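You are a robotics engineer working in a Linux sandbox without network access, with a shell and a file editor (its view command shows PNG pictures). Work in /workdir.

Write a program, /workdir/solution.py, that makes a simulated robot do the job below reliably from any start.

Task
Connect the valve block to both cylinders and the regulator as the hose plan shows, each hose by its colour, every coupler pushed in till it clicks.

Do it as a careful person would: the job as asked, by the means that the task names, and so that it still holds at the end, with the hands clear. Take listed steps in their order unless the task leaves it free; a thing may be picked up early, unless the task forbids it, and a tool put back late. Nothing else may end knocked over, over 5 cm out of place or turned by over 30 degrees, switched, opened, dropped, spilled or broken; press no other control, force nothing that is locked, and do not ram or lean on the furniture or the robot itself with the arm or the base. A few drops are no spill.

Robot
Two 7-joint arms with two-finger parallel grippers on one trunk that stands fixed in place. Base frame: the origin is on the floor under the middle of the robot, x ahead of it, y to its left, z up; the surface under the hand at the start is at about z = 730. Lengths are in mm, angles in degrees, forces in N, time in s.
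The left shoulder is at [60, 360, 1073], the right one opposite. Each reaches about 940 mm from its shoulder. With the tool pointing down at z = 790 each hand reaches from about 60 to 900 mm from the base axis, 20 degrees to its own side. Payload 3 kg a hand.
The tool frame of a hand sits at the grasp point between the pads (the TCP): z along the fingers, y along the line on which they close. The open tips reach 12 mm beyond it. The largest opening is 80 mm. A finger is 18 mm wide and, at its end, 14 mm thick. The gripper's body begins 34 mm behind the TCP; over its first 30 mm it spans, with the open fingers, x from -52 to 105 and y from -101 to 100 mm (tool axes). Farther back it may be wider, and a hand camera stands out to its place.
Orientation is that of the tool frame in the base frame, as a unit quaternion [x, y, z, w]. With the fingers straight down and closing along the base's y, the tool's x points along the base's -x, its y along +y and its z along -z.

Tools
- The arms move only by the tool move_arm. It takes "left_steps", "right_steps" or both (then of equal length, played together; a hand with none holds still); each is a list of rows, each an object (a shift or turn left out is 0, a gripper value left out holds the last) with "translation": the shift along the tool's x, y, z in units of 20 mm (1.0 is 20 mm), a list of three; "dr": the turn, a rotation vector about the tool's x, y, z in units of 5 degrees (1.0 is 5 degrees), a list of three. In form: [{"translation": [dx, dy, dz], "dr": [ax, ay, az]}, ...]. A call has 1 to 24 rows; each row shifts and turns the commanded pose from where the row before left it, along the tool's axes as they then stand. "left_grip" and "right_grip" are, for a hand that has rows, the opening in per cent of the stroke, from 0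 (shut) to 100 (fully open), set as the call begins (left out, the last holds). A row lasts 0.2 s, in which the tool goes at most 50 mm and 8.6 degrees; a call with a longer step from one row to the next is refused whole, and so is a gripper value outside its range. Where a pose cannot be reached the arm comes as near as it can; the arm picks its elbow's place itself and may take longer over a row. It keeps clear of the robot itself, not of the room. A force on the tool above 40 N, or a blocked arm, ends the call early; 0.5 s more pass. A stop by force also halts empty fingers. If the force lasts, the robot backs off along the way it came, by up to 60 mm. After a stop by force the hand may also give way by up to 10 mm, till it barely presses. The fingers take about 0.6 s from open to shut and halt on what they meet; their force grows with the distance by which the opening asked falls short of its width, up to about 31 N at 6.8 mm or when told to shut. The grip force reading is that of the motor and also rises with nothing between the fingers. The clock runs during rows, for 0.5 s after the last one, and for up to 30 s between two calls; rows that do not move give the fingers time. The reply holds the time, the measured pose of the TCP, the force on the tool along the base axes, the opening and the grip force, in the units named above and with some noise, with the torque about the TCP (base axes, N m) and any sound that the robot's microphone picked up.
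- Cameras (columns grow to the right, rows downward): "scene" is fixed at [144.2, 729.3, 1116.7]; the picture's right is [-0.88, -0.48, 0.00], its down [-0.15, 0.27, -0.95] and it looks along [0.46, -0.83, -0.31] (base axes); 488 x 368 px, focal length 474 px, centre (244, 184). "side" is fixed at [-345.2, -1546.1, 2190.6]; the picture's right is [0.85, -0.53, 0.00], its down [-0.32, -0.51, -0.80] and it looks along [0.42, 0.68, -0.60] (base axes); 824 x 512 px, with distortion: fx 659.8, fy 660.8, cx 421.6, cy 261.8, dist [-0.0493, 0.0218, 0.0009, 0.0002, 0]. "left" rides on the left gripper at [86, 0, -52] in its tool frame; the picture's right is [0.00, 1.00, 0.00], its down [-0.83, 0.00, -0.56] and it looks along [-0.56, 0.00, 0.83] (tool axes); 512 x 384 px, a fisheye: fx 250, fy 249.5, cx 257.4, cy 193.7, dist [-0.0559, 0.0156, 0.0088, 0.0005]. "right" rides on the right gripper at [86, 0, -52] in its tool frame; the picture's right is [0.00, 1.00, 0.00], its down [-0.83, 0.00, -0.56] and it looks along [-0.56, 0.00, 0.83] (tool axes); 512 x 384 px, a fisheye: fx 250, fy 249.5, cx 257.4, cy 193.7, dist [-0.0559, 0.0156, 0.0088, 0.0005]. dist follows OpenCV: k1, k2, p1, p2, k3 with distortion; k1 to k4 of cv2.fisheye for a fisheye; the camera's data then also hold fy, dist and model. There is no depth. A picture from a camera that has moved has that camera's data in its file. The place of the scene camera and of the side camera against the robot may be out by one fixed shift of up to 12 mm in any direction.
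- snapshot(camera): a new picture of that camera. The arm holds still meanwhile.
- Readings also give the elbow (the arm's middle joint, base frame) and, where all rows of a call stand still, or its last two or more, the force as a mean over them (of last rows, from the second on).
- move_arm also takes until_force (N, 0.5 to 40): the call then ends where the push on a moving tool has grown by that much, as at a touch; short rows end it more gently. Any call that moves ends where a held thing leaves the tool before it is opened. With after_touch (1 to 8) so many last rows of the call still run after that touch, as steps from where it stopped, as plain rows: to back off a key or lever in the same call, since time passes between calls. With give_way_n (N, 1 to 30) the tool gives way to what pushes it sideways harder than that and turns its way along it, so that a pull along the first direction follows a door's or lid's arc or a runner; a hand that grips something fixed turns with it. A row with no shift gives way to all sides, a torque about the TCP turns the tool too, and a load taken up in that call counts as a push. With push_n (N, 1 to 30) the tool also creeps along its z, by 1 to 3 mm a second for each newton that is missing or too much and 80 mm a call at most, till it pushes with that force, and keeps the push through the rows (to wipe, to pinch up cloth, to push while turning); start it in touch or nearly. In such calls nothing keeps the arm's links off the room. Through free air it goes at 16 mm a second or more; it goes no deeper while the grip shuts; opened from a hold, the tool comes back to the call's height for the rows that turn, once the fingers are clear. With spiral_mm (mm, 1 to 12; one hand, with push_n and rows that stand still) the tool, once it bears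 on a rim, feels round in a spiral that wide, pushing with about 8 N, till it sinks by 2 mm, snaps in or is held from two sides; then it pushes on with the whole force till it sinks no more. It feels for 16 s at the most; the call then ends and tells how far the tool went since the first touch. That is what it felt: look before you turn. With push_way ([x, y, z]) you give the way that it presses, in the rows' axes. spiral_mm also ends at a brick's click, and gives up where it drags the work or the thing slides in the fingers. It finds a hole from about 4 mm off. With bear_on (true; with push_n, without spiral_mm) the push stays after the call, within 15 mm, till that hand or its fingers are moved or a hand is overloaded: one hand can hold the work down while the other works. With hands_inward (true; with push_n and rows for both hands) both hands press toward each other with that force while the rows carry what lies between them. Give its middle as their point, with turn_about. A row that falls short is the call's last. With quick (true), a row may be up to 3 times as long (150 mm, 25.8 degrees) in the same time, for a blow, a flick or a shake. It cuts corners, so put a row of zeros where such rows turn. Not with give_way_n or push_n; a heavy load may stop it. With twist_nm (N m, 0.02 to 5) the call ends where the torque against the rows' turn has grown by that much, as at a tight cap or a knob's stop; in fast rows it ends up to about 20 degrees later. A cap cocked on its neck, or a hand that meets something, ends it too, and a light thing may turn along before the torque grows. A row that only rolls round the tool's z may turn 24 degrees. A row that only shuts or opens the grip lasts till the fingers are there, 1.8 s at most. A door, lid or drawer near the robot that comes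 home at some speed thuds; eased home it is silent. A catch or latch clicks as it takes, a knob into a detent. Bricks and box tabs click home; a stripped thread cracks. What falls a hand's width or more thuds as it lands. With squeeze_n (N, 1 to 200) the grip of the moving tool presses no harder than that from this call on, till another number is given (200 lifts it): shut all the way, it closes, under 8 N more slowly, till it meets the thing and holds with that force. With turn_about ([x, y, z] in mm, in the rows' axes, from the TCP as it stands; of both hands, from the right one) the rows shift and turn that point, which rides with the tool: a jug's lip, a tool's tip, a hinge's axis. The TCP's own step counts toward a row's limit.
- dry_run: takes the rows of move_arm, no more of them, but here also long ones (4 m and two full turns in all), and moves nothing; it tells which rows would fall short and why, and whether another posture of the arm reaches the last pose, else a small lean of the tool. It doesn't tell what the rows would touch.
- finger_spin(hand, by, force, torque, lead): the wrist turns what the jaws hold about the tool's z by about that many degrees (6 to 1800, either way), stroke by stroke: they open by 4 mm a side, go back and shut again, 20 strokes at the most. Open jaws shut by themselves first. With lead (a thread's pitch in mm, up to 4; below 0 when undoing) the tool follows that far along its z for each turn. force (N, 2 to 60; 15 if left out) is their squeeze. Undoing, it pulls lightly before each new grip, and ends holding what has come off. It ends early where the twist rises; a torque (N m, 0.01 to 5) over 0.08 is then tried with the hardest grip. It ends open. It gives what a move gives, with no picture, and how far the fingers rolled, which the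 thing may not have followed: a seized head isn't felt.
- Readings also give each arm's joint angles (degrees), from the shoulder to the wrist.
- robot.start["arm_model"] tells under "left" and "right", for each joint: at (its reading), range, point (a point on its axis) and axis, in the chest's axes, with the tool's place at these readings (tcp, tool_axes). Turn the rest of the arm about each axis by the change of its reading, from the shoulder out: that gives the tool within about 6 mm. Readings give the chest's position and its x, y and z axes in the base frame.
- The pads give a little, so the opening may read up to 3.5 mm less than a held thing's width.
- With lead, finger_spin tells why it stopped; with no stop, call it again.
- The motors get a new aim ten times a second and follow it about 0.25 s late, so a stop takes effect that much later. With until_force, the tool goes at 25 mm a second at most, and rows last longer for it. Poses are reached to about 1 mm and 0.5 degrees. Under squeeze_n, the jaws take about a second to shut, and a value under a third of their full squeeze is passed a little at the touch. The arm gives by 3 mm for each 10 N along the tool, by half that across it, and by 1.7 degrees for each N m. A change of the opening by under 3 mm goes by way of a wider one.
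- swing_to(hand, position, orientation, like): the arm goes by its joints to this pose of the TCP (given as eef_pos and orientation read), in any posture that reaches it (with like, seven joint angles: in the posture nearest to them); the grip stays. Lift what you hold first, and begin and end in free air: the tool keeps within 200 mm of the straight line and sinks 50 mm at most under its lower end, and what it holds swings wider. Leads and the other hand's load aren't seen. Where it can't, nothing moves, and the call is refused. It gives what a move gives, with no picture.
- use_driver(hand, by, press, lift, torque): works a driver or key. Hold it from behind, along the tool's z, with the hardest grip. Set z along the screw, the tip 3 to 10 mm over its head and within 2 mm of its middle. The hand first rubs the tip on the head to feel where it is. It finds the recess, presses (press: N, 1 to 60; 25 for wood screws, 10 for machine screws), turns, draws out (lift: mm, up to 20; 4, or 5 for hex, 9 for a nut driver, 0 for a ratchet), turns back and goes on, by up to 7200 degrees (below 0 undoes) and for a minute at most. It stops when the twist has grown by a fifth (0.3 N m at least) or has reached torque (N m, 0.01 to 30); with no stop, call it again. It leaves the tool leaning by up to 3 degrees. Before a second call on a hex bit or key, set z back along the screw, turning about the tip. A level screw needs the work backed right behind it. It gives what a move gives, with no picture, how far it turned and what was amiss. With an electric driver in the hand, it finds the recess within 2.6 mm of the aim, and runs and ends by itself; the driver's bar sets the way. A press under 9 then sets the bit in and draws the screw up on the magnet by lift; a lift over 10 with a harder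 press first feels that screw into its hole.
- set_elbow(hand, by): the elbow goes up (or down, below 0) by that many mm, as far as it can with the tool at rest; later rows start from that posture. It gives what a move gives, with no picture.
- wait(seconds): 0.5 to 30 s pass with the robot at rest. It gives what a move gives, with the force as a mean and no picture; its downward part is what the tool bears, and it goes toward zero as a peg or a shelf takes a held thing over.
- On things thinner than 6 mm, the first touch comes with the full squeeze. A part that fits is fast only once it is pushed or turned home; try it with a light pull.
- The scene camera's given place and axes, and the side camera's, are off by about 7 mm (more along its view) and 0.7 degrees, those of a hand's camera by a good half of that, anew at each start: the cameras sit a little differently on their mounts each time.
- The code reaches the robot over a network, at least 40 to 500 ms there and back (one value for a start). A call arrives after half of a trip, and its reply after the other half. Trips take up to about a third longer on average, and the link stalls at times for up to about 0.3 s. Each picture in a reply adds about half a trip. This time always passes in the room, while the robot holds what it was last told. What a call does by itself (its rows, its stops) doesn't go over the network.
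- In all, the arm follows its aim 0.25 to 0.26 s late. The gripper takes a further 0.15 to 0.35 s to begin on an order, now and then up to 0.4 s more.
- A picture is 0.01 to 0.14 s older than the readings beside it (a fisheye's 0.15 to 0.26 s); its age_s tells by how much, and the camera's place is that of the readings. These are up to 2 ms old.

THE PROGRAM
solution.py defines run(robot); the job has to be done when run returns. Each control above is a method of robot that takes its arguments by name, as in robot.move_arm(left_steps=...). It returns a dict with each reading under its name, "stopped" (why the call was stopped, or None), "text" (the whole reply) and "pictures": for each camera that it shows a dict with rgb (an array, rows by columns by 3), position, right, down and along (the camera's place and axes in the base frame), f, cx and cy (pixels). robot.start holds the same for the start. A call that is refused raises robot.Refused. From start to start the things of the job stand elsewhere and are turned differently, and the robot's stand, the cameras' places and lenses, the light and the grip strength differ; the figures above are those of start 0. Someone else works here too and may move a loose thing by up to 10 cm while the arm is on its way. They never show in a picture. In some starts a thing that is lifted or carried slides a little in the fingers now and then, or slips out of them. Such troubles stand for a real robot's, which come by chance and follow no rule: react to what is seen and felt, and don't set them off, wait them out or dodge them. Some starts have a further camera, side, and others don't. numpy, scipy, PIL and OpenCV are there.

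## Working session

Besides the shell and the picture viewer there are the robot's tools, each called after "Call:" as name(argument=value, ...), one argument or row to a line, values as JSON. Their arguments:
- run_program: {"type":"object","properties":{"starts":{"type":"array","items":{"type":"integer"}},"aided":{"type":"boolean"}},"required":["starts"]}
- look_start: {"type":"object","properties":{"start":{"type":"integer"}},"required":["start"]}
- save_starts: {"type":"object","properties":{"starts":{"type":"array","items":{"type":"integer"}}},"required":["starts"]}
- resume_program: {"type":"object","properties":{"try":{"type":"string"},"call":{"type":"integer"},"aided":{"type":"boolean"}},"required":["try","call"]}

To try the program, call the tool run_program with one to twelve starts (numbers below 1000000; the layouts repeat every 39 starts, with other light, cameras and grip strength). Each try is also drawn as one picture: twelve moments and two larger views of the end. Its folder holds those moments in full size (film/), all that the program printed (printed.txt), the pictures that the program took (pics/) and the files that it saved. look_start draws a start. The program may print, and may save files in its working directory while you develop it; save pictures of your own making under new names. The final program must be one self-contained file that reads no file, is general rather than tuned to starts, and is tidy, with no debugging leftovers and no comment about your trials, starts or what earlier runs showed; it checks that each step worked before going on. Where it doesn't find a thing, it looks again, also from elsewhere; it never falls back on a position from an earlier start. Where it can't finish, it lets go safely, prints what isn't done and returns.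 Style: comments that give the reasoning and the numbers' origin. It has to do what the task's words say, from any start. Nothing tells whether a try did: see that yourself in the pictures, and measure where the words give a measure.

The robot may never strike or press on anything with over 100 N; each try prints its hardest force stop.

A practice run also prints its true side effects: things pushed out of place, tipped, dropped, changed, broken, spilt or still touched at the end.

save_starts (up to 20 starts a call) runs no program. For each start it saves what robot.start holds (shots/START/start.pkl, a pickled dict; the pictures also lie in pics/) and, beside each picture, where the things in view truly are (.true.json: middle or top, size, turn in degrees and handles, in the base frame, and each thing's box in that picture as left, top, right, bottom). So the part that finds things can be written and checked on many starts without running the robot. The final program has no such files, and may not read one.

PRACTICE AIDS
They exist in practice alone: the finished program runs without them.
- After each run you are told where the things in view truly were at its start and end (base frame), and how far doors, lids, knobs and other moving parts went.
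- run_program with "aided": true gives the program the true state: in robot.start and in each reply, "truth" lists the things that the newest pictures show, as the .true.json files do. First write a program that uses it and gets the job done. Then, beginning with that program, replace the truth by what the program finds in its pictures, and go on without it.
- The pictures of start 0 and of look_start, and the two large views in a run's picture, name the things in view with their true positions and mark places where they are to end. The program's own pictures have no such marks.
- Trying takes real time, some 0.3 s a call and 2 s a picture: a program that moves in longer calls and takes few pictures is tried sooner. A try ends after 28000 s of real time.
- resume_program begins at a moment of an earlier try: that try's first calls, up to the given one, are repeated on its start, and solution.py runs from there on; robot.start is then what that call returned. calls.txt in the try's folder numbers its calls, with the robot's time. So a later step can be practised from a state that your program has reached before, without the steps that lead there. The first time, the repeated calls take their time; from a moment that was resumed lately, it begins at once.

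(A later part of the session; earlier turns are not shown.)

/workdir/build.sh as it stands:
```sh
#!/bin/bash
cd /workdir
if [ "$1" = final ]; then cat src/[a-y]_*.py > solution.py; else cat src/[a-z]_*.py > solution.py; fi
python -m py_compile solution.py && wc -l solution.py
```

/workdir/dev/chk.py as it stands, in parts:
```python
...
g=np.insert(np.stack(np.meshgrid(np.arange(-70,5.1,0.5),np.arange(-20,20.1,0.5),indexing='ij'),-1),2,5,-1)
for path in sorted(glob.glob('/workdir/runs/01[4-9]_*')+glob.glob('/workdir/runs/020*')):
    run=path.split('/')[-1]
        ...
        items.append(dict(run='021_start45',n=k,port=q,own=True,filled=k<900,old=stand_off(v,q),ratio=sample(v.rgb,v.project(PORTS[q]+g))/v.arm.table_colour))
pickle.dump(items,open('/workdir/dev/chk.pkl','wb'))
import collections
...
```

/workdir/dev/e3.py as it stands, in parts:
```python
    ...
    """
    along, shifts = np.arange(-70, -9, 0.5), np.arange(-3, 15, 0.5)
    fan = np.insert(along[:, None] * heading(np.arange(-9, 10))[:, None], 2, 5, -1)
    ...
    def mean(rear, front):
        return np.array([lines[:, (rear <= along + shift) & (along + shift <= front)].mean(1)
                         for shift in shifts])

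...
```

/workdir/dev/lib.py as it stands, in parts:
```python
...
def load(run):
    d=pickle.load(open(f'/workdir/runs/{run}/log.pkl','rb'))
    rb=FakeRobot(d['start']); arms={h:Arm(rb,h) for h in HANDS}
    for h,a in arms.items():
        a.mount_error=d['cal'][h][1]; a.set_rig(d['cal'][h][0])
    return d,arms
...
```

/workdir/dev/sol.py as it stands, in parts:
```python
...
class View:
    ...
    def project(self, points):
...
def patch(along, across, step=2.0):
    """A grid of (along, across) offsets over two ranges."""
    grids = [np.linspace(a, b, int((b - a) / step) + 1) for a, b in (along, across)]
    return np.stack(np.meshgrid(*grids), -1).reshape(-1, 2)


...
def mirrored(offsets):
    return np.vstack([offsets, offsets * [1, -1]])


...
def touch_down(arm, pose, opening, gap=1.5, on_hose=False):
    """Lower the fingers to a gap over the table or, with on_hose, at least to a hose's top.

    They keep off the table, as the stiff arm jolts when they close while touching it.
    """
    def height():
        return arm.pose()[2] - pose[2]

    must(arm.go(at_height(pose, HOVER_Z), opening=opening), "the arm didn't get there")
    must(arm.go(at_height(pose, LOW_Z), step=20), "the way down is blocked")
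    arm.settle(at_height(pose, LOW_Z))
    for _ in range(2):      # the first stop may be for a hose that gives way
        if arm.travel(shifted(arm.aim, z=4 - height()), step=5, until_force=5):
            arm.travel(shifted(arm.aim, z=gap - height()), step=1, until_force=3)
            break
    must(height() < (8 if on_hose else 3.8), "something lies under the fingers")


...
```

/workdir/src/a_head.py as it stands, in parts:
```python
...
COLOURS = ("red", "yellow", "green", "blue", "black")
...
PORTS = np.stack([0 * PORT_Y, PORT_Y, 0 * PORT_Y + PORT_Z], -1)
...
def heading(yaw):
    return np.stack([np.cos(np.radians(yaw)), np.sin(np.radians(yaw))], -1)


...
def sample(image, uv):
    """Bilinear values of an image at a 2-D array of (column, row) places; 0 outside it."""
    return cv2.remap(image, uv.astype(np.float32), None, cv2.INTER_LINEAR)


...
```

View /workdir/view/b.png

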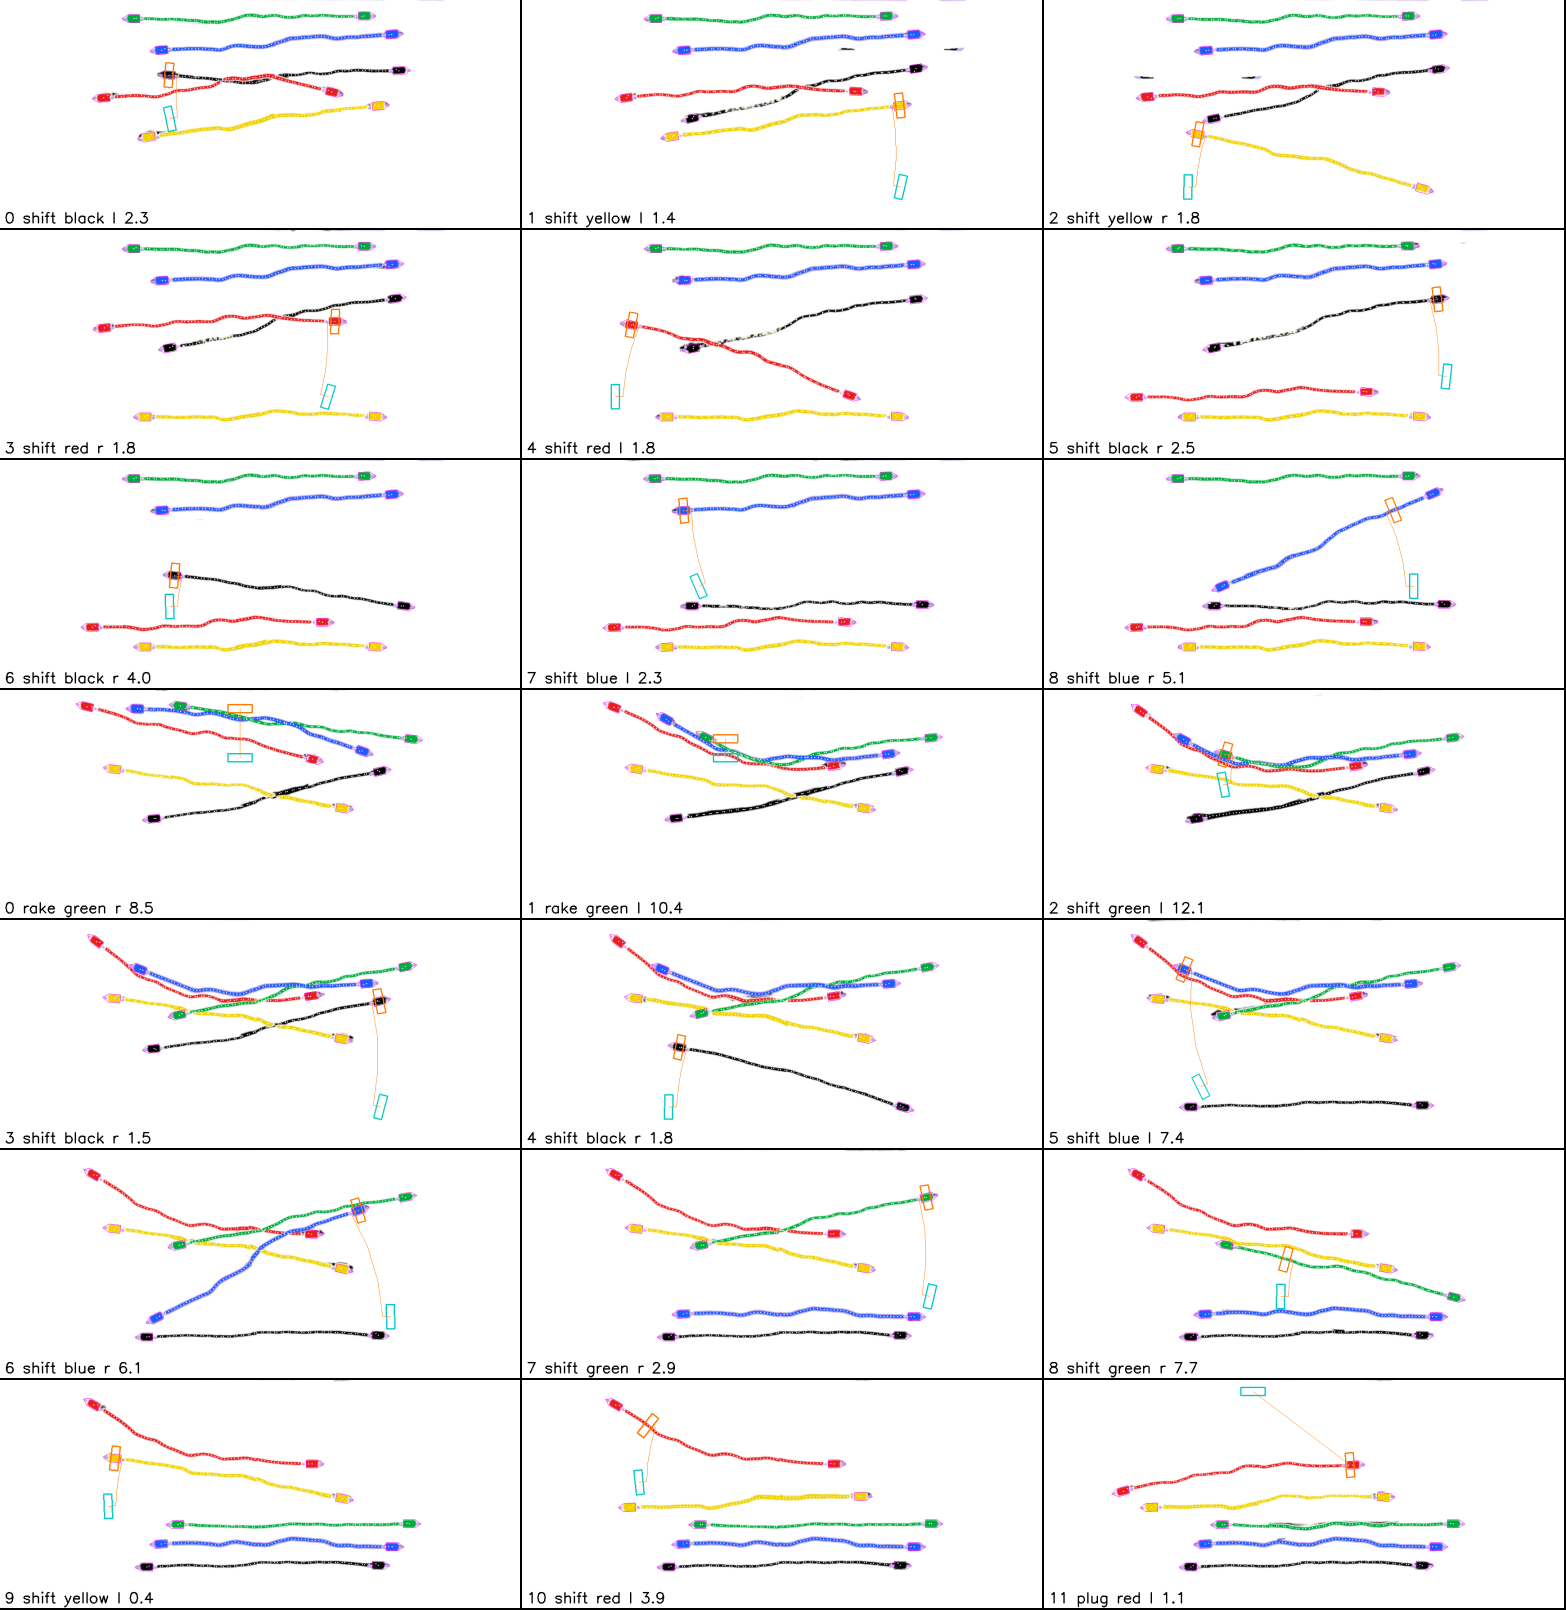

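View /workdir/view/a.png

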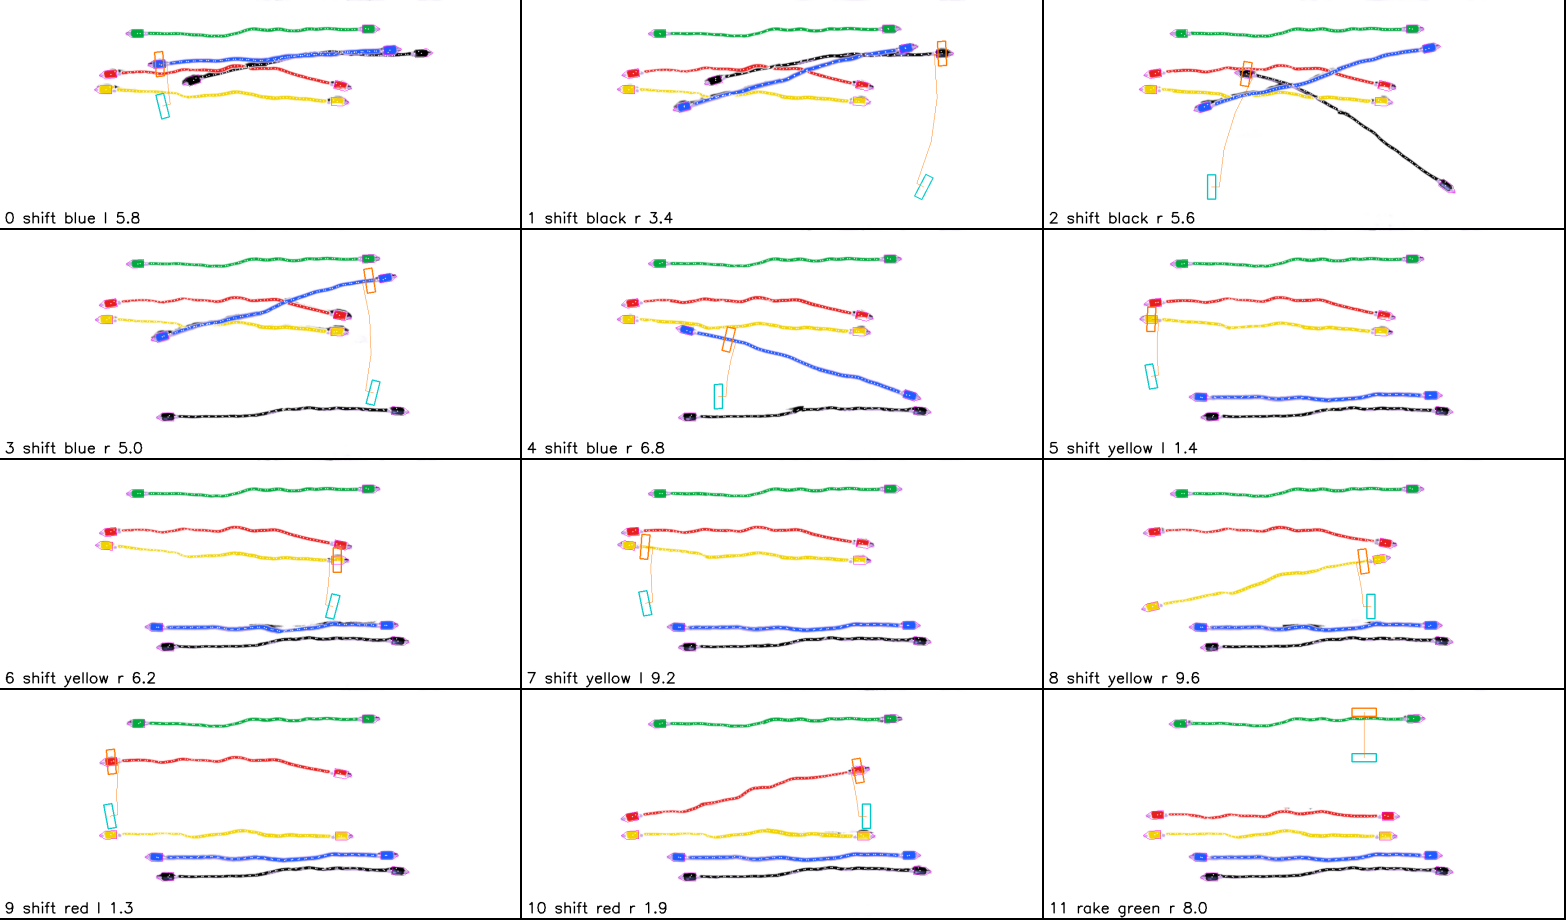

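```bash
cd /workdir; sed -i "s#glob.glob('/workdir/runs/020\*')#glob.glob('/workdir/runs/02[03]*')#" dev/chk.py; cd dev; python chk.py; cat > chk5.py <<'E'
from pics import *
items=pickle.load(open('/workdir/dev/chk.pkl','rb')); PLAN=np.array([2,0,0,1,2,4,3,1,4,3])
xs=np.arange(-70,5.1,0.5); ys=np.arange(-20,20.1,0.5)
f=np.array([it['filled'] for it in items]); own=np.array([it['own'] for it in items]); col=np.array([PLAN[it['port']] for it in items])
v=np.array([it['ratio'][(xs>=-22)&(xs<=-9)][:,np.abs(ys)<=3].min(-1).mean() for it in items])
for c in range(5): print(COLOURS[c],np.sort(v[f&own&(col==c)])[-4:].round(2),np.sort(v[~f&own&(col==c)])[:5].round(2))
sel=[i for i in np.argsort(v) if not f[i] and own[i]][:8]+[i for i in np.argsort(-v) if f[i] and own[i]][:8]
tiles=[]
for i in sel:
    im=np.ascontiguousarray(cv2.resize(np.clip(items[i]['ratio']*170,0,255).astype(np.uint8)[::-1,::-1],None,fx=2,fy=2)); cv2.putText(im,f"{v[i]:.2f}",(3,20),0,0.6,(255,255,0),2); cv2.putText(im,items[i]['run'][1:],(3,290),0,0.5,(255,255,0),1); tiles.append(im)
cv2.imwrite('/workdir/view/a.png',np.vstack([np.hstack(tiles[k:k+8]) for k in range(0,16,8)])[...,::-1])
E
python chk5.py; cd ..; cat > dev/hs.py <<'E'
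import re, glob, numpy as np
R=[]
for f in sorted(glob.glob('runs/01[789]_*/detail.txt')+glob.glob('runs/02*/detail.txt')):
    cur=None;prev=None
    for l in open(f):
        if l.startswith('STEP'):
            s=l.split(); p=eval(l[l.index('['):l.index(']')+1]); lean=p[4]
            cur=dict(run=f[5:-11],n=s[1],kind=s[2],z0=12.5*np.cos(np.radians(lean))+8*abs(np.sin(np.radians(lean))),op=None); R.append(cur); continue
        m=re.match(r'\s+[\d.]+ ([lr]) (\d+) (\{[^}]*\}) (\S+) \[([^\]]*)\].* w ([\d.]+) ',l)
        if not m or not cur: continue
        if m[4] in('26.0','18.0') and cur['op'] is None: cur['op']=float(m[4])
        if m[4]=='0' and 'h' not in cur and cur['op']: cur['h']=prev-cur['z0']; cur['w']=float(m[6]); cur['stop']='limit' in l
        prev=float(m[5].split(',')[2])
print([(r['run'],r['n'],round(r['h'],1),r['w'],r['stop']) for r in R if r['kind']=='shift' and r['op']==26 and r.get('h',0)>3.5])
print([(r['run'],r['n'],r['kind'],round(r['h'],1),r['w']) for r in R if r.get('stop')])
E
python dev/hs.py | sed 's/np.float64//g'
```

```text
Counter({(np.True_, True, False): 433, (np.False_, True, False): 376, (np.True_, False, False): 157, (np.False_, False, False): 36, (np.True_, False, True): 3})
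red [0.28 0.29 0.29 0.3 ] [0.49 0.51 0.51 0.52 0.53]
yellow [0.26 0.28 0.29 0.31] [0.62 0.63 0.63 0.68 0.73]
green [0.25 0.26 0.29 0.34] [0.51 0.52 0.52 0.53 0.53]
blue [0.26 0.27 0.28 0.32] [0.55 0.58 0.6  0.61 0.63]
black [0.28 0.28 0.29 0.3 ] [0.37 0.38 0.41 0.57 0.58]
[('017_start40', '18', (5.6), 15.4, False), ('018_start11', '2', (5.5), 15.8, False), ('018_start6', '24', (5.7), 15.4, False), ('018_start6', '25', (5.6), 15.8, False), ('019_start13', '1', (5.7), 15.9, False), ('019_start26', '11', (5.6), 15.9, False), ('019_start26', '16', (4.9), 15.6, False), ('019_start27', '14', (5.6), 15.7, False), ('020_start30', '11', (5.9), 15.5, False), ('020_start35', '13', (5.9), 15.4, False), ('020_start36', '12', (5.2), 15.5, False), ('020_start83', '5', (5.6), 15.5, False), ('023_start108', '1', (5.5), 16.0, False), ('023_start108', '6', (5.5), 15.7, False), ('023_start108', '8', (4.5), 15.9, False), ('023_start118', '0', (5.6), 15.5, False), ('023_start118', '2', (5.5), 15.4, False), ('023_start69', '2', (5.8), 16.0, False), ('023_start69', '5', (5.8), 15.2, False), ('023_start69', '6', (5.7), 15.6, False), ('023_start79', '0', (5.8), 15.2, False), ('023_start79', '2', (5.6), 15.7, False), ('023_start79', '5', (7.7), 0.0, True), ('023_start79', '16', (5.9), 15.3, False), ('023_start84', '18', (5.2), 15.4, False)]
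[('017_start23', '13', 'plug', (0.3), 16.0), ('017_start37', '0', 'shift', (0.0), 21.3), ('017_start37', '10', 'shift', (-0.3), 6.9), ('017_start40', '13', 'shift', (-0.2), 11.4), ('017_start49', '0', 'shift', (0.0), 23.0), ('019_start15', '11', 'shift', (0.5), 19.0), ('023_start79', '5', 'shift', (7.7), 0.0)]
```

View /workdir/view/a.png

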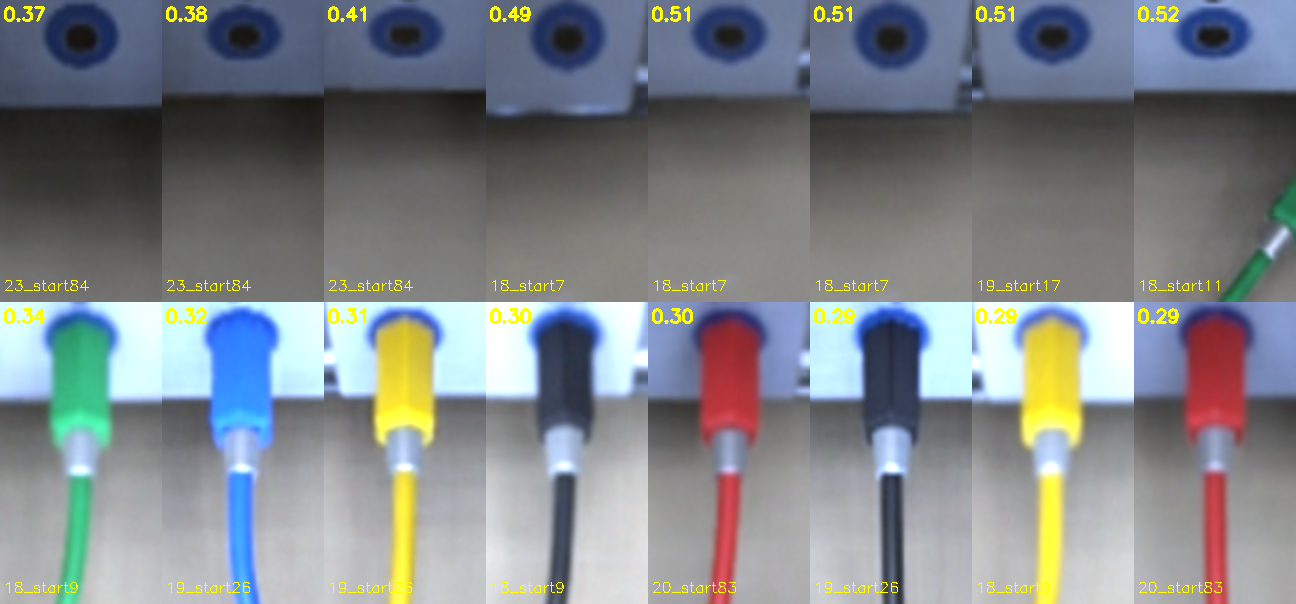

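```bash
cd /workdir; cat > dev/e4.py <<'E'
import sys; sys.path.insert(0,'/workdir')
from dev.ed import *
cut('i_hands','    along, shifts = np.arange(-70','ACTIONS','''    def light(offsets):
        uv = view.project(PORTS[port] + np.insert(offsets, 2, 5, -1))
        return (sample(view.rgb, uv) / view.arm.table_colour).min(-1)

    along, shifts = np.arange(-70, -9, 0.5), np.arange(-3, 15, 0.5)
    fan = along[:, None] * heading(np.arange(-9, 10))[:, None]
    lines = np.log(ndimage.uniform_filter1d(light(fan), 3, axis=0) + 0.05)

    def mean(rear, front):
        return np.array([lines[:, (rear <= along + shift) & (along + shift <= front)].mean(1)
                         for shift in shifts])

    contrast = (mean(-37, -27) - np.maximum(mean(-26, -16), mean(-46, -38))).max(1)
    if contrast.max() > 0.55:       # a coupler gives 0.75 or more, a bare port 0.4 at most
        return shifts[contrast.argmax()]
    # With no hexagon before it, the block's face is as bright under the port as beside it.
    under, beside = (light(mirrored(patch((-16, -10), across))[None]) for across in ((0, 4), (12, 16)))
    return np.inf if under.mean() > 0.75 * beside.mean() else None


''')
sub('i_hands','(8 if on_hose else 3.8)','(7 if on_hose else 3.8)')
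E
python dev/e4.py; cd dev; cat > chk6.py <<'E'
from pics import *
items=pickle.load(open('/workdir/dev/chk.pkl','rb'))
xs=np.arange(-70,5.1,0.5); ys=np.arange(-20,20.1,0.5)
f=np.array([it['filled'] for it in items])
def q(it):
    l=it['ratio'][(xs>=-16)&(xs<=-10)].min(-1).mean(0); return l[np.abs(ys)<=4].mean()/l[(np.abs(ys)>=12)&(np.abs(ys)<=16)].mean()
v=np.array([q(it) for it in items]); print(np.sort(v[f])[-5:].round(2),np.sort(v[~f])[:5].round(2))
E
python chk6.py; sed -e "s/^print(collections.*/print(collections.Counter((bool(i['own']),'filled' if i['filled'] else 'empty','none' if i['old'] is None else 'bare' if np.isinf(i['old']) else 'seen') for i in items))/" chk.py > chk3.py; python chk3.py; cd ..; python - <<'E'
import re,glob,numpy as np
H=[]
for f in sorted(glob.glob('runs/01[789]_*/detail.txt')+glob.glob('runs/02*/detail.txt')):
    kind=None;prev=None
    for l in open(f):
        if l.startswith('STEP'): kind=l.split()[2]; continue
        m=re.match(r'\s+[\d.]+ ([lr]) (\d+) (\{[^}]*\}) (\S+) \[([^\]]*)\]',l)
        if not m: continue
        if kind=='rake' and "'until_force': 12" in m[3]: H.append(prev-14.6); kind=None
        prev=float(m[5].split(',')[2])
print(np.sort(H).round(1))
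E
```

```text
[0.42 0.42 0.43 0.43 0.43] [0.62 0.68 0.7  0.7  0.7 ]
Counter({(True, 'filled', 'seen'): 433, (False, 'filled', 'seen'): 376, (True, 'empty', 'bare'): 124, (True, 'empty', 'none'): 36, (False, 'empty', 'bare'): 36})
[0.  0.1 0.2 0.3 0.6 0.6 0.7 0.8 0.8 0.9 0.9 0.9 1.  1.1 1.1 1.2 1.2 1.2
 1.3 1.3 1.4 1.4 1.4 1.4 1.4 1.5 1.5 1.5 1.5 1.5 1.6 1.6 1.7 1.8 1.9 2.
 2.  2.  2.1 2.1 2.1 2.1 2.2 2.2 2.3 2.3 2.3 2.3 2.4 2.4 2.5 2.5 2.5 2.6
 2.8 2.8 2.9 3.  3.2 3.3 3.3 3.4 3.5 3.7 3.7 3.8 3.9 4.3 5. ]
```

```bash
cd /workdir; python - <<'E'
import sys; sys.path.insert(0,'/workdir')
from dev.ed import *
sub('i_hands',"    # With no hexagon before it, the block's face is as bright under the port as beside it.\n","    # A hexagon has 0.43 at most of the light of the block's face beside it, a bare port over 0.6.\n")
sub('i_hands','> 0.75 * beside.mean()','> 0.55 * beside.mean()')
E
(cd dev; python chk3.py); ./build.sh final; awk 'length>110' solution.py; python -m pyflakes solution.py; cp solution.py old/sol_final2.py
```

```text
Counter({(True, 'filled', 'seen'): 433, (False, 'filled', 'seen'): 376, (True, 'empty', 'bare'): 160, (False, 'empty', 'bare'): 36})
1297 solution.py
python3.13: No module named pyflakes
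```

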